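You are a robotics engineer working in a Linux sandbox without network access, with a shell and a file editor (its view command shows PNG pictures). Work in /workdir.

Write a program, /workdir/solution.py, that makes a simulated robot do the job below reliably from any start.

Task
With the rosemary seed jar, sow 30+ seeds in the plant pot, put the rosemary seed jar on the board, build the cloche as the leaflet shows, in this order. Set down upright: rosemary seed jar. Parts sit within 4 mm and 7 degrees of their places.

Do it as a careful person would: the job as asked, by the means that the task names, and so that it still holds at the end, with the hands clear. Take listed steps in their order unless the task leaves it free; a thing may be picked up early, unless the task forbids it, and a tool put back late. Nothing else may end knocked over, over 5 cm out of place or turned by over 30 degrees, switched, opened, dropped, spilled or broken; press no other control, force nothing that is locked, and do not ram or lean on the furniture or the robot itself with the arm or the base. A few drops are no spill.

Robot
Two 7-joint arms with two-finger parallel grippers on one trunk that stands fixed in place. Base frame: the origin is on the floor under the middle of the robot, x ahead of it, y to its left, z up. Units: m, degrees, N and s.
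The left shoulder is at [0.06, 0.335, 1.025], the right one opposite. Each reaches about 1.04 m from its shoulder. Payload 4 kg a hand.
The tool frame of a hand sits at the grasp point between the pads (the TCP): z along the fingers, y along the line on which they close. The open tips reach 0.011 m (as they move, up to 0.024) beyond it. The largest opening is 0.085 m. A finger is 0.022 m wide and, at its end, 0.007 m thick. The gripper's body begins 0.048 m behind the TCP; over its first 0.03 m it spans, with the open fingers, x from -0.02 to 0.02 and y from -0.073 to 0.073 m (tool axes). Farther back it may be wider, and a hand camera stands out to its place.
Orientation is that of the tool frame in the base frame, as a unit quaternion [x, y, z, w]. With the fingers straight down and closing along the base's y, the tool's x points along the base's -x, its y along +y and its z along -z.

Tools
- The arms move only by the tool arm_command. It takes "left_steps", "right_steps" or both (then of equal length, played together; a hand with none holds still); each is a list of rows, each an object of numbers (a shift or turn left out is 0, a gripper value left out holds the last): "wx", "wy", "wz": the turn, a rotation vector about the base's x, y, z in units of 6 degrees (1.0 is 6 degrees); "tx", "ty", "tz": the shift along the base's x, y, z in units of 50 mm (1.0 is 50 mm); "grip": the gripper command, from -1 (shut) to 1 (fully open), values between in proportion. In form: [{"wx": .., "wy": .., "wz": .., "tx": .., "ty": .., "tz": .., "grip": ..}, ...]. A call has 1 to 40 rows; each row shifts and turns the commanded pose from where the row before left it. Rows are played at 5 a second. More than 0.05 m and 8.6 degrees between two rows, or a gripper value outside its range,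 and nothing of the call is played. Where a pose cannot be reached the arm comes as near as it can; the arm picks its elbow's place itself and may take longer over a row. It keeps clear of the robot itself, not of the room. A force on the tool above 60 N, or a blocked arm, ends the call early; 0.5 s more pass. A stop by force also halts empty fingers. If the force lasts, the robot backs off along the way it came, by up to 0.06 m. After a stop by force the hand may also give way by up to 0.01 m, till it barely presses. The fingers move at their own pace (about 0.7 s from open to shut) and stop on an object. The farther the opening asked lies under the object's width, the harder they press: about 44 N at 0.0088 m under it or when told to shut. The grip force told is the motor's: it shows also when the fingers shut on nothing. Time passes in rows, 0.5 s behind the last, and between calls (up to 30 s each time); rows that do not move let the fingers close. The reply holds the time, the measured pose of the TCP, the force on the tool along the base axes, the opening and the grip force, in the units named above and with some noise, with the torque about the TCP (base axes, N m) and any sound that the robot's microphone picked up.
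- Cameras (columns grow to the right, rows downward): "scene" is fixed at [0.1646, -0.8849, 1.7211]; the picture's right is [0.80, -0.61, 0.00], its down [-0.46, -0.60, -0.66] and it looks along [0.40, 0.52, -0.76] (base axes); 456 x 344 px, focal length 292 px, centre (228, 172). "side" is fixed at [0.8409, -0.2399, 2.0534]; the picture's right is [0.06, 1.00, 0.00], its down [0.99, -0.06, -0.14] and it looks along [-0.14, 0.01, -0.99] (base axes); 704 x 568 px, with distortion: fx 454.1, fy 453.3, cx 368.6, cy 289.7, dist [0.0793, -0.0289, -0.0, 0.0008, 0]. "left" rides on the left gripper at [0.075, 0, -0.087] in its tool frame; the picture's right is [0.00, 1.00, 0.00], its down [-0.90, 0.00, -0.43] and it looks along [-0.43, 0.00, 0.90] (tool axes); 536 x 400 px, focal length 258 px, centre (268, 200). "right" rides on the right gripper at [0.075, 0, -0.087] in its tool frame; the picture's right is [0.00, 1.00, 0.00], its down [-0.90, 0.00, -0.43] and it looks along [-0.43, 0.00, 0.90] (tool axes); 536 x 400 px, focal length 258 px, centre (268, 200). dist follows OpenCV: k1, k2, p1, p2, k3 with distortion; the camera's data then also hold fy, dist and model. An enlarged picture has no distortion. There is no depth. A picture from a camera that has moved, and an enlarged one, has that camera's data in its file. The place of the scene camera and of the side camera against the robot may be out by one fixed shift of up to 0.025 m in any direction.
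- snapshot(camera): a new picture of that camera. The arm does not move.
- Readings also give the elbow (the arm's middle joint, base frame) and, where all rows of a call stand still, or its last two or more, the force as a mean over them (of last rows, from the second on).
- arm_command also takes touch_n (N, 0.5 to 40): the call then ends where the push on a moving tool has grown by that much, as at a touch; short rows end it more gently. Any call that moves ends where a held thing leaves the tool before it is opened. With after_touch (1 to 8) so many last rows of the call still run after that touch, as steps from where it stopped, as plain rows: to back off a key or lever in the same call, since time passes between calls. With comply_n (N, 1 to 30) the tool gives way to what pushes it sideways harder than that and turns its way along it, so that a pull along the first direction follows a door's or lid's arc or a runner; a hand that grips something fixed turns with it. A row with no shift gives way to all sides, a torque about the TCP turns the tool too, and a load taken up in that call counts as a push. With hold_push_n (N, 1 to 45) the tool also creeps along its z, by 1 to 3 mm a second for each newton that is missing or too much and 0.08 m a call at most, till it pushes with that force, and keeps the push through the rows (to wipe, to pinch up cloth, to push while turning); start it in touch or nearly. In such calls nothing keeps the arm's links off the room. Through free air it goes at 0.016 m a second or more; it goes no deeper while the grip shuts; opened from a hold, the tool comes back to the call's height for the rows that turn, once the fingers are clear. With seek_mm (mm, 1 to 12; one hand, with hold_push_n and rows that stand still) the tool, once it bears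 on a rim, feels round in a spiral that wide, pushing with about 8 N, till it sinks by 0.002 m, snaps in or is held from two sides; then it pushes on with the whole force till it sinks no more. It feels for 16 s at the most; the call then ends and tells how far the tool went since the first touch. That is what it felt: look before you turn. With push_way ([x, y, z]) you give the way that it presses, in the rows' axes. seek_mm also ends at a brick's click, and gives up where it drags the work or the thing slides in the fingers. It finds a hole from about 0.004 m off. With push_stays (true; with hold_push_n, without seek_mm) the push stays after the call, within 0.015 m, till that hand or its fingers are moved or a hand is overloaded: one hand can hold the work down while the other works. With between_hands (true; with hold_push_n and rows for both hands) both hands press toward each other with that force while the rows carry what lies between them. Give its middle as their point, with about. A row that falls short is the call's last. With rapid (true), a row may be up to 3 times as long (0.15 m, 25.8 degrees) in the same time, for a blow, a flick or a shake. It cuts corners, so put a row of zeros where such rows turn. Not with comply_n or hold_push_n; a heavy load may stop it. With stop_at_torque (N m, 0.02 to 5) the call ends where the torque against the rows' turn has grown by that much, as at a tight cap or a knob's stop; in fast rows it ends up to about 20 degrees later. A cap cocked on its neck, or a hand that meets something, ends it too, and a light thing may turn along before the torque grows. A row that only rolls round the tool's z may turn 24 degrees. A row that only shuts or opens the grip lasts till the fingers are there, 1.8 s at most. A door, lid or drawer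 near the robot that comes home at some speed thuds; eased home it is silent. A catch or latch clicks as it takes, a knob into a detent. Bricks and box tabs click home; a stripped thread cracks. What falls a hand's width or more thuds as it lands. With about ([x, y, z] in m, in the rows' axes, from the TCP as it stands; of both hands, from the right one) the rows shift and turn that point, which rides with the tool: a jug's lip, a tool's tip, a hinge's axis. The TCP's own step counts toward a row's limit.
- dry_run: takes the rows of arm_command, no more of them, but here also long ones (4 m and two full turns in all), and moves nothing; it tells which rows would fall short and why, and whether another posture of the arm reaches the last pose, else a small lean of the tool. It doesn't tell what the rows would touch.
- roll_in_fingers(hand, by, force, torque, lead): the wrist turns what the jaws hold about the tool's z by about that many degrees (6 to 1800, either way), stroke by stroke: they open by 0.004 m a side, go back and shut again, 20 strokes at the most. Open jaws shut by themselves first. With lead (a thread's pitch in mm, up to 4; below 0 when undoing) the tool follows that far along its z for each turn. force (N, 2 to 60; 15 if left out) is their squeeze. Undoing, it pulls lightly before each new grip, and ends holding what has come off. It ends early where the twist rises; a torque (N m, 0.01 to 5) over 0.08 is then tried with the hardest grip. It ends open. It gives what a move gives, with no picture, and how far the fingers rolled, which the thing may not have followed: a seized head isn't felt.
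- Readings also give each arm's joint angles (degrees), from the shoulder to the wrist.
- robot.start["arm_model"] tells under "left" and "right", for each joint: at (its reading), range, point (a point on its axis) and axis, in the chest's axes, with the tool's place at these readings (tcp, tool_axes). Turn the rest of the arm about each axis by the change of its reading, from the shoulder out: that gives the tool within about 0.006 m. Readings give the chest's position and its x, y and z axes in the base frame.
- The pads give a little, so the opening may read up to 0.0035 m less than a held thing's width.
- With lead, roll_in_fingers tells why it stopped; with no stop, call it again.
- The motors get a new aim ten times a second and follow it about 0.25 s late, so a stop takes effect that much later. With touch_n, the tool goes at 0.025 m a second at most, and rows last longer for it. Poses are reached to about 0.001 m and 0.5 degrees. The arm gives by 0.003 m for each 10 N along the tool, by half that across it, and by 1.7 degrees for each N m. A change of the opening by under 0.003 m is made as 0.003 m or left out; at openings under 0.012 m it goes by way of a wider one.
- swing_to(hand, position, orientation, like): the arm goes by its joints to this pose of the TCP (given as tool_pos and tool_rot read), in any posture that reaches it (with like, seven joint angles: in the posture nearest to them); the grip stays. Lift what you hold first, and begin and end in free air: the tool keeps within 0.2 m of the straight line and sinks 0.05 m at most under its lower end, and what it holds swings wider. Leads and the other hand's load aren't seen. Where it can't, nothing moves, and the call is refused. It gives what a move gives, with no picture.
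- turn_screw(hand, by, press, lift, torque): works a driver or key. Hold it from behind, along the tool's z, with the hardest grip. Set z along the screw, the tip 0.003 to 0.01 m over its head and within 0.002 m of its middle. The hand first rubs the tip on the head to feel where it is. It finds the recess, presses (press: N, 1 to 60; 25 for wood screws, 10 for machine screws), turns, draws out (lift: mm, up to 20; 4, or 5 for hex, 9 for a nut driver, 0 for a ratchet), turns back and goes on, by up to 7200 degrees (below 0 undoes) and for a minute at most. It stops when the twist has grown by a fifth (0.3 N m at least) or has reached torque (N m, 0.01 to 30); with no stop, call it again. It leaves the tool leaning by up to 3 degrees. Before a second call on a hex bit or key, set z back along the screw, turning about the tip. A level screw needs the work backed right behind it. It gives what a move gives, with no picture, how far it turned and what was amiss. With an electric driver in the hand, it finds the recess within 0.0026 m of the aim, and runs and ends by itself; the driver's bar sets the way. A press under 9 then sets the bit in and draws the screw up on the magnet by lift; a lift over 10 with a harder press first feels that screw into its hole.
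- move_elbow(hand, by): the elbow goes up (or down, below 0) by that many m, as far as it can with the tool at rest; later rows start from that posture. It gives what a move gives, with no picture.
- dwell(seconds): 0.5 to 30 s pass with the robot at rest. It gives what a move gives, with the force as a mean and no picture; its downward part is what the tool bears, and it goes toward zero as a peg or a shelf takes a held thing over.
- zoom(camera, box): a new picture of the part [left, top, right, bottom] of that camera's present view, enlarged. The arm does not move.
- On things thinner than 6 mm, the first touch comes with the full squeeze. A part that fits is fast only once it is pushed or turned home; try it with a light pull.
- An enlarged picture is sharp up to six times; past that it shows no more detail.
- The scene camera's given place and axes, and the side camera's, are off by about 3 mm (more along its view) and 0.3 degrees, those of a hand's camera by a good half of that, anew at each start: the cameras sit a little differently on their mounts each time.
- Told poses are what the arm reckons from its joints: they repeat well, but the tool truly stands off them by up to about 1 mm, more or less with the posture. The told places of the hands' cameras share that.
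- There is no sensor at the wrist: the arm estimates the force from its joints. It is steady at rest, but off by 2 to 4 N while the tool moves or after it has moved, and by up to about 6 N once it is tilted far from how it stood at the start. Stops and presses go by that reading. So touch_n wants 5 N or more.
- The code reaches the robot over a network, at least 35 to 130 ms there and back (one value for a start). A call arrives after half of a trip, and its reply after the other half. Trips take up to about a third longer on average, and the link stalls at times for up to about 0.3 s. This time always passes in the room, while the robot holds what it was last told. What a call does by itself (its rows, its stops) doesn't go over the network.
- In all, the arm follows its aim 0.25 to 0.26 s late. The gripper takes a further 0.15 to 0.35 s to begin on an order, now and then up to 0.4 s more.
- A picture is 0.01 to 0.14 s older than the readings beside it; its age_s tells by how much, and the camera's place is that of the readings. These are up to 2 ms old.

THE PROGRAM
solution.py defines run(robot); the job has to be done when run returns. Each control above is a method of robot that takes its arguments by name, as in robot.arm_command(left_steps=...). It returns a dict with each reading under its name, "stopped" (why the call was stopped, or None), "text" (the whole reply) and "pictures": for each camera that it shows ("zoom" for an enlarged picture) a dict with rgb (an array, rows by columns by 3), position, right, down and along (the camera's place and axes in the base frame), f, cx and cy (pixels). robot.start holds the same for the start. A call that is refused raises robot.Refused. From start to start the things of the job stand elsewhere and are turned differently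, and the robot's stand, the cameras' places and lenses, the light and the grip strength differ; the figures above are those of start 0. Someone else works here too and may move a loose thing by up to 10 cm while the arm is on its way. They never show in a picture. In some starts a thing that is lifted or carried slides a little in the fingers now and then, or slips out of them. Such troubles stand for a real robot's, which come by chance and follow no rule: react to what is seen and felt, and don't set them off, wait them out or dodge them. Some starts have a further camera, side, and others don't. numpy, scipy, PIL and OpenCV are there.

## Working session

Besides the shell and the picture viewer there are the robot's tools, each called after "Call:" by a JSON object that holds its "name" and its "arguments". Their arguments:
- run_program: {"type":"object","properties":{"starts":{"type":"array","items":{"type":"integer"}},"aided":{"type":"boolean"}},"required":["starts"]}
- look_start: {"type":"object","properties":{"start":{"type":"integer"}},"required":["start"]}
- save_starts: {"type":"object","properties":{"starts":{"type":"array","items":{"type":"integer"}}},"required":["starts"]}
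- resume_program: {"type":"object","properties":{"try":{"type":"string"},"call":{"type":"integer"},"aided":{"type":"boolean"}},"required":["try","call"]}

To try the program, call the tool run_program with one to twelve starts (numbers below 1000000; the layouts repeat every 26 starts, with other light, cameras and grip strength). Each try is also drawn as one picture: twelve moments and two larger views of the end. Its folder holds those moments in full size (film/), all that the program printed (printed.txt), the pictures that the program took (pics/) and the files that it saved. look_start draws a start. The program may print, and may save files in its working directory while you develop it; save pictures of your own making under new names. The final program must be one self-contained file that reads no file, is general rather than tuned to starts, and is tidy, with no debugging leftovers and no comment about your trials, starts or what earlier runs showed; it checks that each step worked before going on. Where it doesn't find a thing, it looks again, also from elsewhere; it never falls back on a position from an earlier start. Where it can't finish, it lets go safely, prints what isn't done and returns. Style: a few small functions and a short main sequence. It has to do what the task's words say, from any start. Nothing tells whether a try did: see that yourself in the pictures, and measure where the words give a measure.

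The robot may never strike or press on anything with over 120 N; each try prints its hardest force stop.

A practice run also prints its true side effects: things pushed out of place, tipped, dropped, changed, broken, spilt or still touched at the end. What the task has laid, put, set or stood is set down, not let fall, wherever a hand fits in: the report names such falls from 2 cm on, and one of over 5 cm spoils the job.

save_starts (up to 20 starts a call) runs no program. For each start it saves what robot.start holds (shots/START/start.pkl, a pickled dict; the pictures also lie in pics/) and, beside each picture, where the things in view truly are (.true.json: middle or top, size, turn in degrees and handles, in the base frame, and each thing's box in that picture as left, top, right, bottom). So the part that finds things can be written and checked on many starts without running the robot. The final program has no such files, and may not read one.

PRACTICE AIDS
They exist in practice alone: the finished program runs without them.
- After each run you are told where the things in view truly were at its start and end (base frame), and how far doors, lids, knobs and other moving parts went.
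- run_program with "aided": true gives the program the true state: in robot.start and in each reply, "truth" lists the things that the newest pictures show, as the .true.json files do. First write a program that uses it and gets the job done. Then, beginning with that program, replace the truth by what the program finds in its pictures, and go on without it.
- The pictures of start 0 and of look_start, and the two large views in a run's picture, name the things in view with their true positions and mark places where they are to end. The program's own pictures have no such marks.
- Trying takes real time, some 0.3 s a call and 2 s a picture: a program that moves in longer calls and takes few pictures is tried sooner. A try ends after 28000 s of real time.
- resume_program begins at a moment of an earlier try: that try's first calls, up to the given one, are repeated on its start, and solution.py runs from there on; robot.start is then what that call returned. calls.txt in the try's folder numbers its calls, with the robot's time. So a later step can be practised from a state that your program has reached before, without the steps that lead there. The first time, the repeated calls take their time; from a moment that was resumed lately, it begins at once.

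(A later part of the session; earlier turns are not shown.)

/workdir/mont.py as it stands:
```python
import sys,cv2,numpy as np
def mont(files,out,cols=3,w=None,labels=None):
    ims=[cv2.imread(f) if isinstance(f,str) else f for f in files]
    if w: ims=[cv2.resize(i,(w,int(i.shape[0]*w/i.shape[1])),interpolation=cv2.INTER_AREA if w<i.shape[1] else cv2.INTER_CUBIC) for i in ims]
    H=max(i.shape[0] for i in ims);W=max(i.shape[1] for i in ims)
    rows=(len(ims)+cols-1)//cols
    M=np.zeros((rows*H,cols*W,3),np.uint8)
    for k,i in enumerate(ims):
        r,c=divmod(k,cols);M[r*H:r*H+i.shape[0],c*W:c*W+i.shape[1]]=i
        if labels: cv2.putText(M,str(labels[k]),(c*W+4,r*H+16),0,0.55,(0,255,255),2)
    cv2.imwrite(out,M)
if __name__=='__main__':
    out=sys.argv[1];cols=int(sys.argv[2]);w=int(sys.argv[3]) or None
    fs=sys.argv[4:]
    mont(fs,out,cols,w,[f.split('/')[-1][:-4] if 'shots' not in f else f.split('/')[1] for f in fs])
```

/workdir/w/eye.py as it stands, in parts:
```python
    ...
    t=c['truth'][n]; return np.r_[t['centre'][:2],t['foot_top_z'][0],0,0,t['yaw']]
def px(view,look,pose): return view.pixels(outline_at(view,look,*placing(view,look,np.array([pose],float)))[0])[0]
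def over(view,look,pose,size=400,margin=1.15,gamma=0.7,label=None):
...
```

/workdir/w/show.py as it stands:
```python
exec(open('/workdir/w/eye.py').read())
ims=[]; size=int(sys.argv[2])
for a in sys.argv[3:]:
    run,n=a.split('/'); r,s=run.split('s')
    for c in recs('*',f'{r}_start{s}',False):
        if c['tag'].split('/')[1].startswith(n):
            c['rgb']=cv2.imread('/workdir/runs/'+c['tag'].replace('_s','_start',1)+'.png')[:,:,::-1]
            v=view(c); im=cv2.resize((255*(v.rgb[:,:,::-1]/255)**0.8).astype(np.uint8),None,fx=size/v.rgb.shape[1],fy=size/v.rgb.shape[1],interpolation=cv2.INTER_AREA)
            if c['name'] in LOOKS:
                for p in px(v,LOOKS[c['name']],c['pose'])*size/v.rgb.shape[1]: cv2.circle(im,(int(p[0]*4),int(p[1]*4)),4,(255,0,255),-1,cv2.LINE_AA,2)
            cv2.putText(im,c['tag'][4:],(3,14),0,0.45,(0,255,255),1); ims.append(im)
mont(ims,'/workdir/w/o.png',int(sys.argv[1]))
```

Call:
{"name": "run_program", "arguments": {"starts": [44,47,49,56,57,58,59,60,61,62,63,64], "aided": true}}

```text
start 44: the program ran to its end; ended at 432 s after 266 calls; force stops 0; side effects: none; picture: runs/024_start44/film.png
truly, at the start (base frame, m): rosemary seed jar middle [0.706, 0.379, 0.843], turned -95.0 degrees; plant pot middle [0.898, 0.094, 0.846], turned 78.0 degrees; board top [0.66, 0.016, 0.808], turned -90.0 degrees; cloche dish middle [0.66, 0.016, 0.826], turned -90.0 degrees; plant stake middle [0.615, 0.249, 0.869], turned -90.0 degrees; stem thermometer middle [0.708, 0.254, 0.869], turned -90.0 degrees; clear dome middle [0.66, -0.179, 0.901], turned -90.0 degrees; vent plug middle [0.71, 0.166, 0.82], turned -90.0 degrees; cloche board middle [0.66, 0.016, 0.804], turned -90.0 degrees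; stake holder middle [0.66, 0.251, 0.823], turned -90.0 degrees
truly, at the end (base frame, m): rosemary seed jar middle [0.601, 0.169, 0.851], turned 1.0 degrees; plant pot middle [0.661, 0.017, 0.878], turned 78.0 degrees; board top [0.66, 0.016, 0.808], turned -90.0 degrees; cloche dish middle [0.66, 0.016, 0.826], turned -90.0 degrees; plant stake middle [0.661, 0.074, 0.872], turned -90.0 degrees; stem thermometer middle [0.66, -0.046, 0.872], turned -107.0 degrees; clear dome middle [0.661, 0.016, 0.908], turned -90.0 degrees; vent plug middle [0.662, 0.016, 1.001], turned -114.0 degrees; cloche board middle [0.66, 0.016, 0.804], turned -90.0 degrees; stake holder middle [0.659, 0.251, 0.823], turned -90.0 degrees
truly, parts that move: seed drawer slides from 0 (shut) to 300 (open) mm: 0 at the start, 0 to 0 on the way, 0 at the end; kitchen scale tare button slides from 0 (shut) to 2 (open) mm: -0 at the start, -0 to -0 on the way, -0 at the end; label drawer slides from 0 (shut) to 300 (open) mm: 0 at the start, 0 to 0 on the way, 0 at the end; mister nozzle turns from 0 (shut) to 90 (open) degrees: 90 at the start, 90 to 90 on the way, 90 at the end; mister trigger turns from 0 (shut) to 20 (open) degrees: -0 at the start, -0 to -0 on the way, -0 at the end
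Done: the seeds are sown, the jar is on the board and the cloche is built.

start 47: the program ran to its end; ended at 396 s after 256 calls; force stops 0; side effects: none; picture: runs/024_start47/film.png
truly, at the start (base frame, m): rosemary seed jar middle [0.651, 0.405, 0.843], turned -90.0 degrees; plant pot middle [0.882, -0.076, 0.846], turned -137.0 degrees; board top [0.617, 0.039, 0.808], turned 87.0 degrees; cloche dish middle [0.617, 0.039, 0.826], turned 87.0 degrees; plant stake middle [0.65, -0.2, 0.869], turned 87.0 degrees; stem thermometer middle [0.563, -0.196, 0.869], turned 87.0 degrees; clear dome middle [0.626, 0.234, 0.901], turned 87.0 degrees; vent plug middle [0.56, -0.108, 0.82], turned 87.0 degrees; cloche leaflet middle [0.632, -0.477, 0.933], turned -92.0 degrees
truly, at the end (base frame, m): rosemary seed jar middle [0.631, -0.096, 0.851], turned -37.0 degrees; plant pot middle [0.616, 0.041, 0.878], turned -137.0 degrees; board top [0.617, 0.039, 0.808], turned 87.0 degrees; cloche dish middle [0.617, 0.04, 0.826], turned 87.0 degrees; plant stake middle [0.614, -0.019, 0.872], turned 87.0 degrees; stem thermometer middle [0.622, 0.1, 0.872], turned 98.0 degrees; clear dome middle [0.616, 0.04, 0.908], turned 64.0 degrees; vent plug middle [0.617, 0.04, 1.001], turned 75.0 degrees; cloche board middle [0.617, 0.039, 0.804], turned 87.0 degrees; stake holder middle [0.606, -0.196, 0.823], turned 88.0 degrees
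truly, parts that move: seed drawer slides from 0 (shut) to 300 (open) mm: 0 at the start, 0 to 0 on the way, 0 at the end; kitchen scale tare button slides from 0 (shut) to 2 (open) mm: -0 at the start, -0 to -0 on the way, -0 at the end; label drawer slides from 0 (shut) to 300 (open) mm: 0 at the start, 0 to 0 on the way, 0 at the end; mister nozzle turns from 0 (shut) to 90 (open) degrees: 90 at the start, 90 to 90 on the way, 90 at the end; mister trigger turns from 0 (shut) to 20 (open) degrees: -0 at the start, -0 to -0 on the way, -0 at the end; cloth drawer slides from 0 (shut) to 300 (open) mm: 0 at the start, 0 to 0 on the way, 0 at the end
Done: the seeds are sown, the jar is on the board and the cloche is built.

start 49: the program ran to its end; ended at 466 s after 277 calls; force stops 0; side effects: cloche holder tipped; picture: runs/024_start49/film.png
truly, at the start (base frame, m): rosemary seed jar middle [0.661, 0.225, 0.843], turned -88.0 degrees; plant pot middle [0.828, -0.019, 0.846], turned -112.0 degrees; board top [0.609, -0.117, 0.808], turned -91.0 degrees; cloche dish middle [0.609, -0.117, 0.826], turned -91.0 degrees; plant stake middle [0.567, 0.117, 0.869], turned -91.0 degrees; stem thermometer middle [0.66, 0.12, 0.869], turned -91.0 degrees; clear dome middle [0.606, -0.312, 0.901], turned -91.0 degrees; vent plug middle [0.661, 0.033, 0.82], turned -91.0 degrees; stake holder middle [0.613, 0.118, 0.823], turned -91.0 degrees; cloche board middle [0.609, -0.117, 0.804], turned -91.0 degrees
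truly, at the end (base frame, m): rosemary seed jar middle [0.55, 0.008, 0.851], turned -100.0 degrees; plant pot middle [0.607, -0.116, 0.878], turned -125.0 degrees; board top [0.609, -0.117, 0.808], turned -91.0 degrees; cloche dish middle [0.609, -0.117, 0.826], turned -91.0 degrees; plant stake middle [0.61, -0.058, 0.872], turned -91.0 degrees; stem thermometer middle [0.611, -0.176, 0.872], turned -108.0 degrees; clear dome middle [0.608, -0.116, 0.908], turned -79.0 degrees; vent plug middle [0.623, 0.067, 0.82], turned -92.0 degrees
truly, parts that move: seed drawer slides from 0 (shut) to 300 (open) mm: 0 at the start, 0 to 0 on the way, 0 at the end; label drawer slides from 0 (shut) to 300 (open) mm: 0 at the start, 0 to 0 on the way, 0 at the end; mister nozzle turns from 0 (shut) to 90 (open) degrees: 90 at the start, 90 to 90 on the way, 90 at the end; mister trigger turns from 0 (shut) to 20 (open) degrees: -0 at the start, -0 to -0 on the way, -0 at the end
Setback: the plug was moved.
Setback: the plug was moved.
Setback: the plug was moved.
Setback: the plug was moved.
Stopped: the plug could not be put in its place. Not done: plug.

start 56: the program ran to its end; ended at 493 s after 294 calls; force stops 0; side effects: none; picture: runs/024_start56/film.png
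truly, at the start (base frame, m): rosemary seed jar middle [0.681, 0.268, 0.843], turned -84.0 degrees; plant pot middle [0.86, -0.174, 0.846], turned -76.0 degrees; board top [0.617, -0.075, 0.808], turned -90.0 degrees; cloche dish middle [0.617, -0.075, 0.826], turned -90.0 degrees; plant stake middle [0.571, 0.157, 0.869], turned -90.0 degrees; stem thermometer middle [0.664, 0.163, 0.869], turned -90.0 degrees; clear dome middle [0.618, -0.27, 0.901], turned -90.0 degrees; vent plug middle [0.666, 0.075, 0.82], turned -90.0 degrees; stake holder middle [0.616, 0.16, 0.823], turned -90.0 degrees; cloche leaflet middle [0.603, -0.642, 0.933], turned -92.0 degrees
truly, at the end (base frame, m): rosemary seed jar middle [0.556, 0.058, 0.851], turned -96.0 degrees; plant pot middle [0.615, -0.076, 0.878], turned -50.0 degrees; board top [0.617, -0.075, 0.808], turned -90.0 degrees; cloche dish middle [0.618, -0.075, 0.826], turned -90.0 degrees; plant stake middle [0.617, -0.017, 0.872], turned -90.0 degrees; stem thermometer middle [0.621, -0.136, 0.872], turned -135.0 degrees; clear dome middle [0.619, -0.076, 0.908], turned -53.0 degrees; vent plug middle [0.619, -0.076, 1.001], turned -90.0 degrees; cloche board middle [0.617, -0.075, 0.804], turned -90.0 degrees; stake holder middle [0.616, 0.16, 0.823], turned -90.0 degrees
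truly, parts that move: seed drawer slides from 0 (shut) to 300 (open) mm: 0 at the start, 0 to 0 on the way, 0 at the end; mister nozzle turns from 0 (shut) to 90 (open) degrees: 90 at the start, 90 to 90 on the way, 90 at the end; mister trigger turns from 0 (shut) to 20 (open) degrees: -0 at the start, -0 to -0 on the way, -0 at the end; label drawer slides from 0 (shut) to 300 (open) mm: 0 at the start, 0 to 0 on the way, 0 at the end
Setback: the stake has slipped.
Done: the seeds are sown, the jar is on the board and the cloche is built.

start 57: the program ran to its end; ended at 454 s after 267 calls; force stops 0; side effects: cloche holder tipped; picture: runs/024_start57/film.png
truly, at the start (base frame, m): rosemary seed jar middle [0.673, 0.323, 0.843], turned -82.0 degrees; plant pot middle [0.883, -0.199, 0.846], turned 139.0 degrees; board top [0.653, -0.031, 0.808], turned -91.0 degrees; cloche dish middle [0.653, -0.031, 0.826], turned -91.0 degrees; plant stake middle [0.613, 0.202, 0.869], turned -91.0 degrees; stem thermometer middle [0.705, 0.205, 0.869], turned -91.0 degrees; clear dome middle [0.649, -0.226, 0.901], turned -91.0 degrees; vent plug middle [0.706, 0.118, 0.82], turned -91.0 degrees; stake holder middle [0.658, 0.204, 0.823], turned -91.0 degrees
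truly, at the end (base frame, m): rosemary seed jar middle [0.595, 0.091, 0.851], turned -118.0 degrees; plant pot middle [0.652, -0.031, 0.878], turned 175.0 degrees; board top [0.653, -0.031, 0.808], turned -91.0 degrees; cloche dish middle [0.653, -0.031, 0.826], turned -91.0 degrees; plant stake middle [0.654, 0.027, 0.872], turned -91.0 degrees; stem thermometer middle [0.649, -0.092, 0.872], turned -136.0 degrees; clear dome middle [0.653, -0.03, 0.908], turned -43.0 degrees; vent plug middle [0.654, -0.03, 1.001], turned -94.0 degrees; cloche board middle [0.653, -0.031, 0.804], turned -91.0 degrees; stake holder middle [0.656, 0.2, 0.828], turned -29.0 degrees
truly, parts that move: seed drawer slides from 0 (shut) to 300 (open) mm: 0 at the start, 0 to 0 on the way, 0 at the end; label drawer slides from 0 (shut) to 300 (open) mm: 0 at the start, 0 to 0 on the way, 0 at the end; mister nozzle turns from 0 (shut) to 90 (open) degrees: 90 at the start, 90 to 90 on the way, 90 at the end; mister trigger turns from 0 (shut) to 20 (open) degrees: -0 at the start, -0 to -0 on the way, -0 at the end; propagator switch turns from -12 (shut) to 12 (open) degrees: -12 at the start, -12 to -12 on the way, -12 at the end; cloth drawer slides from 0 (shut) to 300 (open) mm: 0 at the start, 0 to 0 on the way, 0 at the end
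Setback: the plug was moved.
Done: the seeds are sown, the jar is on the board and the cloche is built.

start 58: the program ran to its end; ended at 415 s after 265 calls; force stops 0; side effects: none; picture: runs/024_start58/film.png
truly, at the start (base frame, m): rosemary seed jar middle [0.628, 0.308, 0.843], turned -78.0 degrees; plant pot middle [0.841, -0.066, 0.846], turned -82.0 degrees; board top [0.612, -0.05, 0.808], turned -90.0 degrees; cloche dish middle [0.612, -0.05, 0.826], turned -90.0 degrees; plant stake middle [0.565, 0.183, 0.869], turned -90.0 degrees; stem thermometer middle [0.657, 0.188, 0.869], turned -89.0 degrees; clear dome middle [0.613, -0.245, 0.901], turned -90.0 degrees; vent plug middle [0.66, 0.101, 0.82], turned -90.0 degrees; cloche board middle [0.612, -0.05, 0.804], turned -90.0 degrees; stake holder middle [0.61, 0.185, 0.823], turned -90.0 degrees
truly, at the end (base frame, m): rosemary seed jar middle [0.549, 0.087, 0.851], turned -103.0 degrees; plant pot middle [0.612, -0.049, 0.878], turned -80.0 degrees; board top [0.612, -0.05, 0.808], turned -90.0 degrees; cloche dish middle [0.612, -0.05, 0.826], turned -90.0 degrees; plant stake middle [0.611, 0.008, 0.872], turned -90.0 degrees; stem thermometer middle [0.612, -0.111, 0.872], turned -104.0 degrees; clear dome middle [0.612, -0.051, 0.908], turned -51.0 degrees; vent plug middle [0.612, -0.051, 1.001], turned -102.0 degrees; cloche board middle [0.612, -0.05, 0.804], turned -90.0 degrees; stake holder middle [0.61, 0.185, 0.823], turned -89.0 degrees
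truly, parts that move: seed drawer slides from 0 (shut) to 300 (open) mm: 0 at the start, 0 to 0 on the way, 0 at the end; label drawer slides from 0 (shut) to 300 (open) mm: 0 at the start, 0 to 0 on the way, 0 at the end; mister nozzle turns from 0 (shut) to 90 (open) degrees: 90 at the start, 90 to 90 on the way, 90 at the end; mister trigger turns from 0 (shut) to 20 (open) degrees: -0 at the start, -0 to -0 on the way, -0 at the end
Done: the seeds are sown, the jar is on the board and the cloche is built.

start 59: the program ran to its end; ended at 406 s after 259 calls; force stops 0; side effects: none; picture: runs/024_start59/film.png
truly, at the start (base frame, m): rosemary seed jar middle [0.605, 0.307, 0.843], turned -77.0 degrees; plant pot middle [0.84, -0.025, 0.846], turned 120.0 degrees; board top [0.559, -0.049, 0.808], turned -89.0 degrees; cloche dish middle [0.559, -0.049, 0.826], turned -89.0 degrees; plant stake middle [0.51, 0.183, 0.869], turned -89.0 degrees; stem thermometer middle [0.603, 0.189, 0.869], turned -89.0 degrees; clear dome middle [0.563, -0.244, 0.901], turned -89.0 degrees; vent plug middle [0.607, 0.102, 0.82], turned -89.0 degrees; stake holder middle [0.555, 0.186, 0.823], turned -89.0 degrees; cloche board middle [0.559, -0.049, 0.804], turned -89.0 degrees; wooden dibber middle [0.735, 0.251, 0.813], turned 82.0 degrees
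truly, at the end (base frame, m): rosemary seed jar middle [0.536, 0.104, 0.851], turned -24.0 degrees; plant pot middle [0.559, -0.049, 0.878], turned 120.0 degrees; board top [0.559, -0.049, 0.808], turned -89.0 degrees; cloche dish middle [0.559, -0.049, 0.826], turned -89.0 degrees; plant stake middle [0.558, 0.009, 0.872], turned -89.0 degrees; stem thermometer middle [0.561, -0.111, 0.872], turned -133.0 degrees; clear dome middle [0.56, -0.05, 0.908], turned -65.0 degrees; vent plug middle [0.559, -0.051, 1.001], turned -124.0 degrees; cloche board middle [0.559, -0.049, 0.804], turned -89.0 degrees; stake holder middle [0.555, 0.186, 0.823], turned -89.0 degrees; cloche leaflet middle [0.563, -0.631, 0.933], turned -87.0 degrees
truly, parts that move: seed drawer slides from 0 (shut) to 300 (open) mm: 0 at the start, 0 to 0 on the way, 0 at the end; kitchen scale tare button slides from 0 (shut) to 2 (open) mm: -0 at the start, -0 to -0 on the way, -0 at the end; label drawer slides from 0 (shut) to 300 (open) mm: 0 at the start, 0 to 0 on the way, 0 at the end; mister nozzle turns from 0 (shut) to 90 (open) degrees: 90 at the start, 90 to 90 on the way, 90 at the end; mister trigger turns from 0 (shut) to 20 (open) degrees: -0 at the start, -0 to -0 on the way, -0 at the end
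Done: the seeds are sown, the jar is on the board and the cloche is built.

start 60: the program ran to its end; ended at 460 s after 277 calls; force stops 0; side effects: none; picture: runs/024_start60/film.png
truly, at the start (base frame, m): rosemary seed jar middle [0.658, 0.361, 0.843], turned -92.0 degrees; plant pot middle [0.835, -0.105, 0.846], turned 168.0 degrees; board top [0.622, -0.044, 0.808], turned -92.0 degrees; cloche dish middle [0.622, -0.044, 0.826], turned -92.0 degrees; plant stake middle [0.583, 0.19, 0.869], turned -92.0 degrees; stem thermometer middle [0.676, 0.192, 0.869], turned -92.0 degrees; clear dome middle [0.616, -0.239, 0.901], turned -92.0 degrees; vent plug middle [0.676, 0.105, 0.82], turned -92.0 degrees; stake holder middle [0.628, 0.191, 0.823], turned -92.0 degrees; cloche board middle [0.622, -0.044, 0.804], turned -92.0 degrees
truly, at the end (base frame, m): rosemary seed jar middle [0.566, 0.094, 0.851], turned -118.0 degrees; plant pot middle [0.622, -0.043, 0.878], turned 167.0 degrees; board top [0.622, -0.044, 0.808], turned -92.0 degrees; cloche dish middle [0.622, -0.044, 0.826], turned -92.0 degrees; plant stake middle [0.623, 0.015, 0.872], turned -92.0 degrees; stem thermometer middle [0.619, -0.105, 0.872], turned -110.0 degrees; clear dome middle [0.623, -0.044, 0.908], turned -79.0 degrees; vent plug middle [0.624, -0.045, 1.001], turned -136.0 degrees; cloche board middle [0.622, -0.044, 0.804], turned -92.0 degrees; stake holder middle [0.628, 0.191, 0.823], turned -91.0 degrees
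truly, parts that move: seed drawer slides from 0 (shut) to 300 (open) mm: 0 at the start, 0 to 0 on the way, 0 at the end; label drawer slides from 0 (shut) to 300 (open) mm: 0 at the start, 0 to 0 on the way, 0 at the end; kitchen scale tare button slides from 0 (shut) to 2 (open) mm: -0 at the start, -0 to -0 on the way, -0 at the end; mister nozzle turns from 0 (shut) to 90 (open) degrees: 90 at the start, 90 to 90 on the way, 90 at the end; mister trigger turns from 0 (shut) to 20 (open) degrees: -0 at the start, -0 to -0 on the way, -0 at the end
Setback: the dome was moved.
Done: the seeds are sown, the jar is on the board and the cloche is built.

start 61: the program ran to its end; ended at 420 s after 265 calls; force stops 0; side effects: none; picture: runs/024_start61/film.png
truly, at the start (base frame, m): rosemary seed jar middle [0.669, 0.338, 0.843], turned -96.0 degrees; plant pot middle [0.851, -0.023, 0.846], turned 71.0 degrees; board top [0.626, -0.018, 0.808], turned -90.0 degrees; cloche dish middle [0.626, -0.018, 0.826], turned -90.0 degrees; plant stake middle [0.582, 0.216, 0.869], turned -90.0 degrees; stem thermometer middle [0.675, 0.22, 0.869], turned -90.0 degrees; clear dome middle [0.624, -0.213, 0.901], turned -90.0 degrees; vent plug middle [0.677, 0.132, 0.82], turned -90.0 degrees; stake holder middle [0.627, 0.217, 0.823], turned -90.0 degrees; wooden dibber middle [0.785, 0.301, 0.813], turned 82.0 degrees
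truly, at the end (base frame, m): rosemary seed jar middle [0.569, 0.118, 0.851], turned -11.0 degrees; plant pot middle [0.627, -0.017, 0.878], turned 71.0 degrees; board top [0.626, -0.018, 0.808], turned -90.0 degrees; cloche dish middle [0.626, -0.018, 0.826], turned -90.0 degrees; plant stake middle [0.626, 0.041, 0.872], turned -90.0 degrees; stem thermometer middle [0.628, -0.076, 0.872], turned -106.0 degrees; clear dome middle [0.626, -0.016, 0.908], turned -102.0 degrees; vent plug middle [0.626, -0.016, 1.001], turned -115.0 degrees; cloche board middle [0.626, -0.018, 0.804], turned -90.0 degrees; stake holder middle [0.627, 0.218, 0.823], turned -90.0 degrees
truly, parts that move: seed drawer slides from 0 (shut) to 300 (open) mm: 0 at the start, 0 to 0 on the way, 0 at the end; kitchen scale tare button slides from 0 (shut) to 2 (open) mm: -0 at the start, -0 to -0 on the way, -0 at the end; label drawer slides from 0 (shut) to 300 (open) mm: 0 at the start, 0 to 0 on the way, 0 at the end; mister nozzle turns from 0 (shut) to 90 (open) degrees: 90 at the start, 90 to 90 on the way, 90 at the end; mister trigger turns from 0 (shut) to 20 (open) degrees: -0 at the start, -0 to -0 on the way, -0 at the end
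Done: the seeds are sown, the jar is on the board and the cloche is built.

start 62: the program ran to its end; ended at 410 s after 258 calls; force stops 0; side effects: none; picture: runs/024_start62/film.png
truly, at the start (base frame, m): rosemary seed jar middle [0.641, 0.372, 0.843], turned -77.0 degrees; plant pot middle [0.875, -0.016, 0.846], turned -42.0 degrees; board top [0.633, -0.036, 0.808], turned -90.0 degrees; cloche dish middle [0.633, -0.036, 0.826], turned -90.0 degrees; plant stake middle [0.587, 0.197, 0.869], turned -90.0 degrees; stem thermometer middle [0.68, 0.202, 0.869], turned -90.0 degrees; clear dome middle [0.633, -0.231, 0.901], turned -90.0 degrees; vent plug middle [0.683, 0.114, 0.82], turned -90.0 degrees; cloche board middle [0.633, -0.036, 0.804], turned -90.0 degrees
truly, at the end (base frame, m): rosemary seed jar middle [0.572, 0.088, 0.851], turned -126.0 degrees; plant pot middle [0.631, -0.036, 0.878], turned -40.0 degrees; board top [0.633, -0.036, 0.808], turned -90.0 degrees; cloche dish middle [0.633, -0.036, 0.826], turned -90.0 degrees; plant stake middle [0.633, 0.022, 0.872], turned -90.0 degrees; stem thermometer middle [0.635, -0.097, 0.872], turned -132.0 degrees; clear dome middle [0.633, -0.036, 0.908], turned -55.0 degrees; vent plug middle [0.634, -0.036, 1.001], turned -90.0 degrees; cloche board middle [0.633, -0.036, 0.804], turned -90.0 degrees; stake holder middle [0.632, 0.2, 0.823], turned -90.0 degrees
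truly, parts that move: seed drawer slides from 0 (shut) to 300 (open) mm: 0 at the start, 0 to 0 on the way, 0 at the end; label drawer slides from 0 (shut) to 300 (open) mm: 0 at the start, 0 to 0 on the way, 0 at the end; kitchen scale tare button slides from 0 (shut) to 2 (open) mm: -0 at the start, -0 to -0 on the way, -0 at the end; mister trigger turns from 0 (shut) to 20 (open) degrees: -0 at the start, -0 to -0 on the way, -0 at the end; cloth drawer slides from 0 (shut) to 300 (open) mm: 0 at the start, 0 to 0 on the way, 0 at the end
Done: the seeds are sown, the jar is on the board and the cloche is built.

start 63: the program ran to its end; ended at 409 s after 242 calls; force stops 0; side effects: cloche stake on the floor; picture: runs/024_start63/film.png
truly, at the start (base frame, m): rosemary seed jar middle [0.578, 0.326, 0.843], turned -78.0 degrees; plant pot middle [0.856, 0.03, 0.846], turned -174.0 degrees; board top [0.575, -0.032, 0.808], turned -89.0 degrees; cloche dish middle [0.575, -0.032, 0.826], turned -89.0 degrees; plant stake middle [0.527, 0.2, 0.869], turned -89.0 degrees; stem thermometer middle [0.62, 0.206, 0.869], turned -89.0 degrees; clear dome middle [0.577, -0.227, 0.901], turned -89.0 degrees; vent plug middle [0.623, 0.118, 0.82], turned -89.0 degrees; cloche board middle [0.575, -0.032, 0.804], turned -89.0 degrees; stake holder middle [0.572, 0.203, 0.823], turned -89.0 degrees
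truly, at the end (base frame, m): rosemary seed jar middle [0.512, 0.102, 0.851], turned -106.0 degrees; plant pot middle [0.574, -0.033, 0.878], turned -173.0 degrees; board top [0.575, -0.032, 0.808], turned -89.0 degrees; cloche dish middle [0.575, -0.032, 0.826], turned -89.0 degrees; plant stake middle [0.277, 0.199, 0.002], turned -62.0 degrees; stem thermometer middle [0.62, 0.206, 0.869], turned -89.0 degrees; clear dome middle [0.577, -0.227, 0.901], turned -89.0 degrees; vent plug middle [0.623, 0.118, 0.82], turned -89.0 degrees
truly, parts that move: seed drawer slides from 0 (shut) to 300 (open) mm: 0 at the start, 0 to 0 on the way, 0 at the end; label drawer slides from 0 (shut) to 300 (open) mm: 0 at the start, 0 to 0 on the way, 0 at the end; kitchen scale tare button slides from 0 (shut) to 2 (open) mm: -0 at the start, -0 to -0 on the way, -0 at the end
Setback: the arm falls short.
Setback: the stake has slipped.
Setback: the stake has slipped.
Setback: the stake has slipped.
Stopped: the stake could not be put in its place. Not done: stake, thermometer, dome, plug.

start 64: the program ran to its end; ended at 417 s after 262 calls; force stops 0; side effects: none; picture: runs/024_start64/film.png
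truly, at the start (base frame, m): rosemary seed jar middle [0.584, 0.381, 0.843], turned -92.0 degrees; plant pot middle [0.786, -0.075, 0.846], turned -175.0 degrees; board top [0.563, 0.021, 0.808], turned 89.0 degrees; cloche dish middle [0.563, 0.021, 0.826], turned 89.0 degrees; plant stake middle [0.602, -0.217, 0.869], turned 89.0 degrees; stem thermometer middle [0.514, -0.216, 0.869], turned 88.0 degrees; clear dome middle [0.568, 0.216, 0.901], turned 89.0 degrees; vent plug middle [0.509, -0.127, 0.82], turned 89.0 degrees; cloche leaflet middle [0.57, -0.62, 0.933], turned -94.0 degrees; cloth drawer middle [0.621, -0.53, 0.689], slid to 0.0 (shut 0.0, open 0.3); spray head middle [0.838, -0.484, 0.896], turned -90.0 degrees; pot saucer middle [0.775, -0.66, 0.812], turned -90.0 degrees; mister nozzle middle [0.838, -0.438, 0.974], turned to 90.0 degrees (shut 0.0, open 90.0); cloche board middle [0.563, 0.021, 0.804], turned 89.0 degrees; plant mister middle [0.838, -0.49, 0.868], turned -90.0 degrees; stake holder middle [0.557, -0.214, 0.823], turned 89.0 degrees
truly, at the end (base frame, m): rosemary seed jar middle [0.581, -0.113, 0.851], turned -69.0 degrees; plant pot middle [0.565, 0.022, 0.878], turned -177.0 degrees; board top [0.563, 0.021, 0.808], turned 89.0 degrees; cloche dish middle [0.564, 0.021, 0.826], turned 89.0 degrees; plant stake middle [0.562, -0.037, 0.872], turned 88.0 degrees; stem thermometer middle [0.567, 0.083, 0.872], turned 134.0 degrees; clear dome middle [0.564, 0.02, 0.908], turned 76.0 degrees; vent plug middle [0.564, 0.02, 1.001], turned 88.0 degrees; cloche board middle [0.563, 0.021, 0.804], turned 89.0 degrees; stake holder middle [0.557, -0.214, 0.823], turned 89.0 degrees
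truly, parts that move: cloth drawer slides from 0 (shut) to 300 (open) mm: 0 at the start, 0 to 0 on the way, 0 at the end; mister nozzle turns from 0 (shut) to 90 (open) degrees: 90 at the start, 90 to 90 on the way, 90 at the end; seed drawer slides from 0 (shut) to 300 (open) mm: 0 at the start, 0 to 0 on the way, 0 at the end; kitchen scale tare button slides from 0 (shut) to 2 (open) mm: -0 at the start, -0 to -0 on the way, -0 at the end; label drawer slides from 0 (shut) to 300 (open) mm: 0 at the start, 0 to 0 on the way, 0 at the end
Done: the seeds are sown, the jar is on the board and the cloche is built.
```

```bash
cd /workdir && for s in 49 57; do echo "=== $s"; awk '/sits \(.stake/{f=1} f' runs/024_start$s/log.txt | cut -c1-150 | head -48; done
```

```text
=== 49
  248 c147 sits ('stake', True)
  267 c150 begin ('right', 'y24 l35', ['l1558', 'rinf', 'l2', 'r0', 'l1'])
  270 c153   see 045_thermometer 0.71 1.00 d [-5.6 -8.3 0.0] err [-1.5 -3.3 0.4] tilt 4.3/5 
  272 c155   see 046_thermometer 0.68 1.00 d [-7.2 -5.5 0.0] err [-1.7 -3.2 0.4] tilt 4.7/5 
  274 c157   see 047_thermometer 0.64 1.00 d [-8.2 -5.2 0.0] err [-2.4 -3.1 0.4] tilt 4.3/5 
  275 c159   see 048_thermometer 0.62 1.00 d [-7.7 -4.9 0.0] err [-2.8 -3.2 0.4] tilt 4.4/5 
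  281 c164   see 049_held-thermometer 0.69 d [-4.7 -5.4 -1.1] err [-1.0 -3.9 -1.7] tilt 3.6/5 w 14.0
  288 c168   see 050_held-thermometer 0.66 d [0.0 0.6 -0.0] err [-2.2 -1.8 -1.0] tilt 2.3/3 w 14.0
  288 c168 bring_over ('y5 l38', ['r0'])
  294 c173   see 051_held-thermometer 0.61 d [0.0 0.0 0.0] err [-1.0 -2.2 -0.3] tilt 2.3/3 w 14.0
  294 c174   see 052_thermometer-socket 0.73 d [0.6 -2.9 0.0] err [-0.8 -2.3 0.0] 
  301 c179 lower (False, 'foot 0.8248 aim 0.8240', [1.2, 0.1, -0.1])
  303 c182   see 053_thermometer 0.70 1.00 d [0.5 -1.9 0.0] err [-0.5 -2.3 0.0] tilt 2.4/3 
  303 c182 sits ('thermometer', True)
  308 c184 begin ('right', 'y-12 l20', ['linf', 'r0'])
  311 c187   see 054_dome 0.68 0.53 d [-1.2 -1.7 -0.1] err [-2.4 -0.4 -0.1] 
  313 c189   see 055_dome 0.71 0.60 d [0.2 0.2 0.1] err [-2.2 -0.3 0.0] 
  314 c191   see 056_dome 0.69 0.61 d [-0.0 -0.2 -0.3] err [-2.2 -0.5 -0.2] 
  316 c193   see 057_dome 0.69 0.64 d [0.2 -0.2 -0.1] err [-2.0 -0.7 -0.3] 
  321 c198   see 058_held-dome 0.62 0.59 d [0.0 0.6 -0.3] err [-2.0 -1.5 -0.9] tilt 0.1/0 w 37.3
  328 c202   see 059_held-dome 0.53 0.69 d [0.1 -0.3 0.2] err [-1.6 -2.2 0.6] tilt 0.4/1 w 37.3
  328 c202 bring_over ('y-1 l21', ['r0'])
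  328 c203   see 060_dish-under-glass 0.42 d [-0.8 -2.4 0.0] err [-2.4 -1.9 0.0] 
  336 c207 lower (False, 'foot 0.8448 aim 0.8450', [0.5, 1.2, 0.3])
  342 c212 stop: stopped in row 11 (right hand): the force on the tool change F [0.8, -0.1, -0.1] w 0.0373 []
  342 c212 lower (True, 'foot 0.8148 aim 0.8090', [0.8, -0.1, -0.1])
  344 c215   see 061_dome 0.56 0.74 d [-0.3 0.9 -1.0] err [-1.7 -1.9 -1.0] 
  344 c215 sits ('dome', True)
  367 c218 begin ('left', 'y-60 l28', ['l177', 'rinf', 'l8', 'r18', 'l15', 'r23', 'r1'])
  371 c221   see 062_plug 0.57 0.31 d [1.3 0.2 0.7] err [-0.0 -0.4 0.7] 
  373 c223 MOVED plug [-38.0 34.0 0.0] yaw -1.0 tilt 0
  373 c223   NOT 063_plug 0.07 0.00 d [-0.9 1.6 -1.1] err [37.1 -32.8 -0.3] 
  374 c224 PRINT Setback: the plug was moved.
  382 c226 begin ('left', 'y0 l36', ['l0', 'r0'])
  382 c231   see 065_dome 0.56 0.66 d [-0.3 1.2 0.0] err [-0.3 -0.8 -1.0] 
  382 c232   see 066_plug 0.62 0.98 d [-1.1 0.3 0.0] err [-0.1 -0.7 0.7] 
  395 c233 begin ('left', 'y-60 l28', ['l153', 'r36', 'l23', 'r40', 'l28', 'r63'])
  398 c236   see 067_plug 0.58 0.43 d [0.3 1.0 -0.3] err [0.2 0.4 0.4] 
  400 c238   see 068_plug 0.56 0.46 d [-0.2 0.1 -0.3] err [0.0 0.5 0.1] 
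  401 c240   see 069_plug 0.54 0.44 d [0.3 0.0 -0.3] err [0.3 0.5 -0.2] 
  403 c242 MOVED holder [1.0 -4.0 10.0] yaw -1.0 tilt 62
  403 c242   NOT 070_plug 0.19 0.28 d [0.2 -0.5 -0.2] err [0.5 -0.0 -0.4] 
  405 c243 PRINT Setback: the plug was moved.
  414 c245 begin ('left', 'y0 l36', ['l0', 'r0'])
  414 c250   see 072_dome 0.56 0.66 d [-0.5 1.1 0.0] err [-0.5 -0.9 -1.0] 
  414 c251   see 073_plug 0.61 0.98 d [-0.8 0.5 0.0] err [0.2 -0.5 -0.2] 
  425 c252 begin ('left', 'y-60 l28', ['l170', 'r37', 'l24', 'r42', 'l29', 'r64'])
  429 c255 MOVED holder [-1.0 -12.0 -5.0] yaw 179.0 tilt 90
=== 57
  250 c147 sits ('stake', True)
  258 c149 begin ('left', 'y36 l35', ['l377', 'rinf', 'l0', 'r13'])
  260 c152   see 046_thermometer 0.61 1.00 d [-1.9 -4.7 0.0] err [1.5 1.5 -0.4] tilt 3.5/5 
  262 c154   see 047_thermometer 0.59 1.00 d [-4.9 -3.5 0.0] err [1.3 3.2 -0.4] tilt 3.5/5 
  264 c156   see 048_thermometer 0.55 1.00 d [-5.8 -5.5 0.0] err [1.3 2.5 -0.4] tilt 4.0/5 
  265 c158   see 049_thermometer 0.54 0.88 d [-7.4 -1.8 0.0] err [1.0 4.1 -0.4] tilt 4.0/5 
  272 c163   see 050_held-thermometer 0.72 d [-10.6 -7.0 2.3] err [0.3 0.7 1.9] tilt 6.5/5 w 13.6
  280 c167   see 051_held-thermometer 0.59 d [0.0 0.0 0.0] err [0.9 1.4 1.1] tilt 2.4/3 w 13.6
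  280 c167 bring_over ('y2 l42', ['l0'])
  285 c171   see 052_held-thermometer 0.49 d [0.0 0.0 0.0] err [0.5 0.7 0.4] tilt 2.4/3 w 13.6
  285 c172   see 053_thermometer-socket 0.72 d [-0.4 0.3 0.0] err [-0.7 0.8 0.0] 
  292 c177 lower (False, 'foot 0.8236 aim 0.8240', [-4.4, 1.1, -1.5])
  295 c180   see 054_thermometer 0.70 1.00 d [0.7 3.0 0.0] err [-0.5 2.1 1.0] tilt 5.4/5 
  295 c180 sits ('thermometer', True)
  318 c183 begin ('right', 'y-24 l20', ['linf', 'r0', 'l1'])
  322 c186   see 055_dome 0.70 0.81 d [-1.5 -1.0 0.2] err [-1.2 -0.1 0.2] 
  324 c188   see 056_dome 0.69 0.83 d [0.4 0.0 -0.4] err [-0.9 -0.1 -0.2] 
  325 c190   see 057_dome 0.71 0.82 d [0.1 0.0 0.1] err [-0.7 -0.0 -0.2] 
  327 c192   see 058_dome 0.70 0.88 d [-0.2 0.1 0.1] err [-0.9 0.1 -0.1] 
  333 c197   see 059_held-dome 0.67 0.75 d [0.1 0.2 0.1] err [-1.5 0.3 -0.1] tilt 0.1/0 w 37.6
  342 c201   see 060_held-dome 0.55 0.78 d [0.5 0.4 -0.2] err [-0.3 0.4 0.6] tilt 0.2/0 w 37.6
  342 c201 bring_over ('y23 l20', ['r0'])
  342 c202   see 061_dish-under-glass 0.46 d [-0.2 -0.2 0.0] err [-0.5 0.3 0.0] 
  351 c207 lower (False, 'foot 0.8446 aim 0.8450', [-0.8, 1.3, -2.1])
  356 c210 stop: stopped in row 10 (right hand): the force on the tool change F [1.7, 0.9, -1.0] w 0.0376 []
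  356 c210 lower (True, 'foot 0.8147 aim 0.8090', [1.7, 0.9, -1.0])
  359 c213   see 062_dome 0.53 0.93 d [0.6 0.9 -0.6] err [0.1 0.2 -0.6] 
  359 c213 sits ('dome', True)
  385 c216 begin ('left', 'y-60 l28', ['l35', 'rinf', 'l8', 'r118', 'l14', 'r64', 'r1'])
  389 c219   see 063_plug 0.52 0.57 d [-0.0 0.1 -0.6] err [-0.6 0.7 -0.6] 
  390 c221 MOVED plug [-4.0 2.0 0.0] yaw 0.0 tilt 0
  390 c221   see 064_plug 0.57 0.65 d [-0.3 0.5 -0.3] err [3.1 -0.8 -1.0] 
  392 c223 MOVED plug [-61.0 35.0 0.0] yaw -3.0 tilt 0
  392 c223   NOT 065_plug 0.06 0.00 d [-0.7 -1.5 -0.0] err [63.4 -37.3 -1.0] 
  394 c224 PRINT Setback: the plug was moved.
  401 c226 begin ('left', 'y0 l36', ['l0', 'r0'])
  401 c231   see 067_dome 0.52 0.86 d [-1.3 1.0 0.0] err [1.7 1.0 -0.6] 
  401 c232   see 068_plug 0.61 1.00 d [-0.2 -1.3 0.0] err [2.8 1.7 -1.0] 
  412 c233 begin ('left', 'y-60 l28', ['l50', 'rinf', 'l30', 'r51', 'l38', 'r103'])
  415 c236   see 069_plug 0.55 0.58 d [-3.3 -1.0 0.0] err [-0.5 0.7 -1.0] 
  416 c238   see 070_plug 0.57 0.47 d [0.6 -0.0 0.1] err [0.1 0.7 -0.9] 
  418 c240   see 071_plug 0.52 0.50 d [-0.1 0.1 -0.5] err [0.0 0.8 -1.3] 
  419 c242 MOVED plug [0.0 -3.0 0.0] yaw 0.0 tilt 0
  419 c242 MOVED holder [1.0 -4.0 10.0] yaw -10.0 tilt 60
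  419 c242   see 072_plug 0.37 0.54 d [0.4 -2.7 0.3] err [0.4 1.0 -1.0] 
  425 c247 MOVED holder [-3.0 0.0 -5.0] yaw 73.0 tilt 90
  425 c247   see 073_held-plug 0.58 0.49 d [0.5 0.9 -0.2] err [-0.1 0.9 -0.8] tilt 0.0/0 w 37.1
  432 c251   see 074_held-plug 0.55 0.49 d [-0.1 0.1 0.2] err [0.0 0.6 -0.6] tilt 0.4/0 w 37.1
```

```bash
cd /workdir && awk '/sits \(.pot/{f=1} f' runs/024_start63/log.txt | cut -c1-170 | head -40
```

```text
  201 c116 sits ('pot', True)
  213 c118 begin ('left', 'y0 l20', ['l0', 'rinf'])
  216 c121   see 037_holder 0.68 d [0.1 2.6 -2.0] err [0.5 1.1 -2.0] dyaw -0.4 
  218 c123   see 038_holder 0.65 d [-0.2 -0.4 -0.1] err [0.3 0.7 -2.1] dyaw -0.5 
  220 c125   see 039_holder 0.60 d [0.0 0.0 0.2] err [0.3 0.8 -1.9] dyaw -0.4 
  222 c127   see 040_holder 0.60 d [-0.2 -0.2 0.3] err [0.0 0.5 -1.6] dyaw -0.5 
  228 c132   see 041_held-stake 0.82 1.00 d [-6.7 -0.6 0.0] err [-5.8 0.9 13.8] dyaw -0.5 tilt 3.5/1 w 3.0
  233 c136   see 042_held-stake 0.69 1.00 d [0.0 0.0 0.0] err [-6.1 1.1 13.9] dyaw -0.5 tilt 0.4/3 w 3.0
  233 c136 bring_over ('y2 l24', ['l0'])
  239 c141   see 043_held-stake 0.60 1.00 d [0.0 0.0 0.0] err [-5.7 0.3 14.0] dyaw -0.5 tilt 0.4/3 w 3.0
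  239 c142   see 044_stake-socket 0.48 d [-0.8 1.7 0.0] err [-1.2 1.0 0.0] dyaw -0.4 
  242 c145 PRINT Setback: the arm falls short.
  251 c149 stop: stopped in row 3 (left hand): the force on the tool changed  F [0.4, 0.5, -1.2] w 0.003 []
  251 c149 lower (True, 'foot 0.8507 aim 0.8074', [0.4, 0.5, -1.2])
  253 c151 stop: None F [0.1, 0.3, -0.7] w 0.035 ['heard: thud']
  267 c154 begin ('right', 'y0 l36', ['l0', 'r0', 'l1'])
  267 c159   see 046_dish 0.64 0.39 d [0.6 -6.3 0.0] err [1.6 -0.3 0.0] 
  267 c160   see 047_thermometer 0.60 1.00 d [-3.4 -3.4 0.0] err [5.6 2.0 -0.6] tilt 1.7/4 
  267 c161   see 048_holder 0.59 d [-6.0 -5.7 0.0]  
  284 c163 begin ('left', 'y0 l20', ['l0', 'rinf', 'r1'])
  286 c166   see 049_holder 0.68 d [-3.0 0.6 -0.4] err [0.4 0.9 -2.0] dyaw -0.5 
  288 c168   see 050_holder 0.68 d [0.1 -0.2 0.1] err [0.4 0.7 -1.9] dyaw -0.6 
  290 c170   see 051_holder 0.67 d [-0.4 -0.0 0.1] err [0.1 0.7 -1.8] dyaw -0.5 
  291 c172   see 052_holder 0.68 d [0.2 -0.0 0.3] err [0.2 0.7 -1.5] dyaw -0.5 
  297 c176 PRINT Setback: the stake has slipped.
  314 c181 begin ('right', 'y0 l36', ['l0', 'r0', 'l1'])
  314 c186   see 054_dish 0.65 0.40 d [0.2 -6.7 0.0] err [1.2 -0.7 0.0] 
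  314 c187   see 055_thermometer 0.61 1.00 d [0.7 1.7 0.0] err [5.5 2.3 -0.5] tilt 1.0/4 
  314 c188   see 056_holder 0.59 d [-6.2 -5.7 0.0]  
  330 c190 begin ('left', 'y0 l20', ['l0', 'rinf', 'r1'])
  332 c193   see 057_holder 0.68 d [-2.9 1.2 0.1] err [0.0 1.0 -1.4] dyaw -0.5 
  334 c195   see 058_holder 0.69 d [0.4 -0.1 -0.5] err [0.5 1.0 -1.9] dyaw -0.6 
  336 c197   see 059_holder 0.68 d [-0.1 -0.2 -0.1] err [0.4 0.8 -2.0] dyaw -0.6 
  337 c199   see 060_holder 0.69 d [-0.2 -0.1 0.5] err [0.2 0.7 -1.5] dyaw -0.6 
  343 c203 PRINT Setback: the stake has slipped.
  360 c208 begin ('right', 'y0 l36', ['l0', 'r0', 'l1'])
  360 c213   see 062_dish 0.66 0.41 d [0.5 -6.8 0.0] err [1.5 -0.8 0.0] 
  360 c214   see 063_thermometer 0.58 1.00 d [3.4 2.0 0.0] err [6.9 2.3 -0.5] tilt 0.5/4 
  360 c215   see 064_holder 0.61 d [-6.0 -5.6 0.0]  
  376 c217 begin ('left', 'y0 l20', ['l0', 'rinf', 'r1'])
```

```bash
cd /workdir && sed -i 's/np.array(\[pose\],float)/np.array([np.r_[pose,0][:7]],float)/' w/eye.py && python w/show.py 4 400 024s63/040 024s63/041 024s63/042 024s63/043 024s62/041 024s62/043 024s49/069 024s49/070 >/dev/null; grep -h "held-stake" runs/024_start62/log.txt; cat w/plan.py
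```

```text
  230 c141   see 045_held-stake 0.73 1.00 d [0.0 0.0 0.0] err [-0.0 -0.2 -0.4] dyaw 0.5 tilt 0.0/1 w 3.3
  236 c145   see 046_held-stake 0.92 0.97 d [0.2 -0.9 0.0] err [0.1 -0.5 -1.0] dyaw -0.5 tilt 0.2/0 w 3.3
  241 c150   see 047_held-stake 0.78 0.98 d [0.0 -0.6 0.0] err [0.1 -0.5 -0.1] dyaw -0.5 tilt 0.3/0 w 3.3
exec(open('/workdir/w/eye.py').read())
import json
NAMES={'rosemary seed jar':'jar','plant pot':'pot','cloche dish':'dish','plant stake':'stake','stem thermometer':'thermometer','clear dome':'dome','vent plug':'plug','stake holder':'holder','cloche leaflet':'leaflet','cloche board':'board'}
class R: pass
def bench_of(s):
    r=R(); r.start=pickle.load(open(f'/workdir/shots/{s}/start.pkl','rb')); b=Bench(r); T={}
    for f in glob.glob(f'/workdir/shots/{s}/pics/*.true.json'):
        j=json.load(open(f)); j=j if isinstance(j,list) else j.get('things') or j.get('truth')
        for t in j:
            if t['name'] in NAMES and 'centre' in t: T[NAMES[t['name']]]=t
    for n,t in T.items():
        if n!='leaflet': b.at[n]=np.r_[t['centre'][:2],t['foot_top_z'][0]]
    b.at['board']=at_height(b.at['dish'],BOARD); b.yaw['dish']=b.yaw['board']=T['dish']['yaw']
    b.yaw['holder']=bearing(b.at['thermometer']-b.at['stake'])-90 
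    if 'holder' in T: b.yaw['holder']+=((T['holder']['yaw']-b.yaw['holder']+45)%90-45)
    else: b.at['holder']=at_height((b.at['thermometer']+b.at['stake'])/2,BOARD)
    return b,T
def bench_at(run,s,upto):
    b,T=bench_of(s%26)
    for c in recs('*',f'{run}_start{s}',False):
        n=int(c['tag'].split('/')[1][:3])
        if n>upto or c['name']=='whole' or not c['ok']: continue
        name=c['name']
        if name in SHAPES or name=='board':
            b.at[name]=c['pose'][:3]
            if not LOOKS[name].round: b.yaw[name]=c['pose'][5]
        if name=='sockets': b.yaw['dish']=c['pose'][5]
        if name=='holder': b.at['stake']=c['pose'][:3]-ROD_OFFSET*heading(c['pose'][5]+90)+HOLDER_FLOOR*Z
    return b
```

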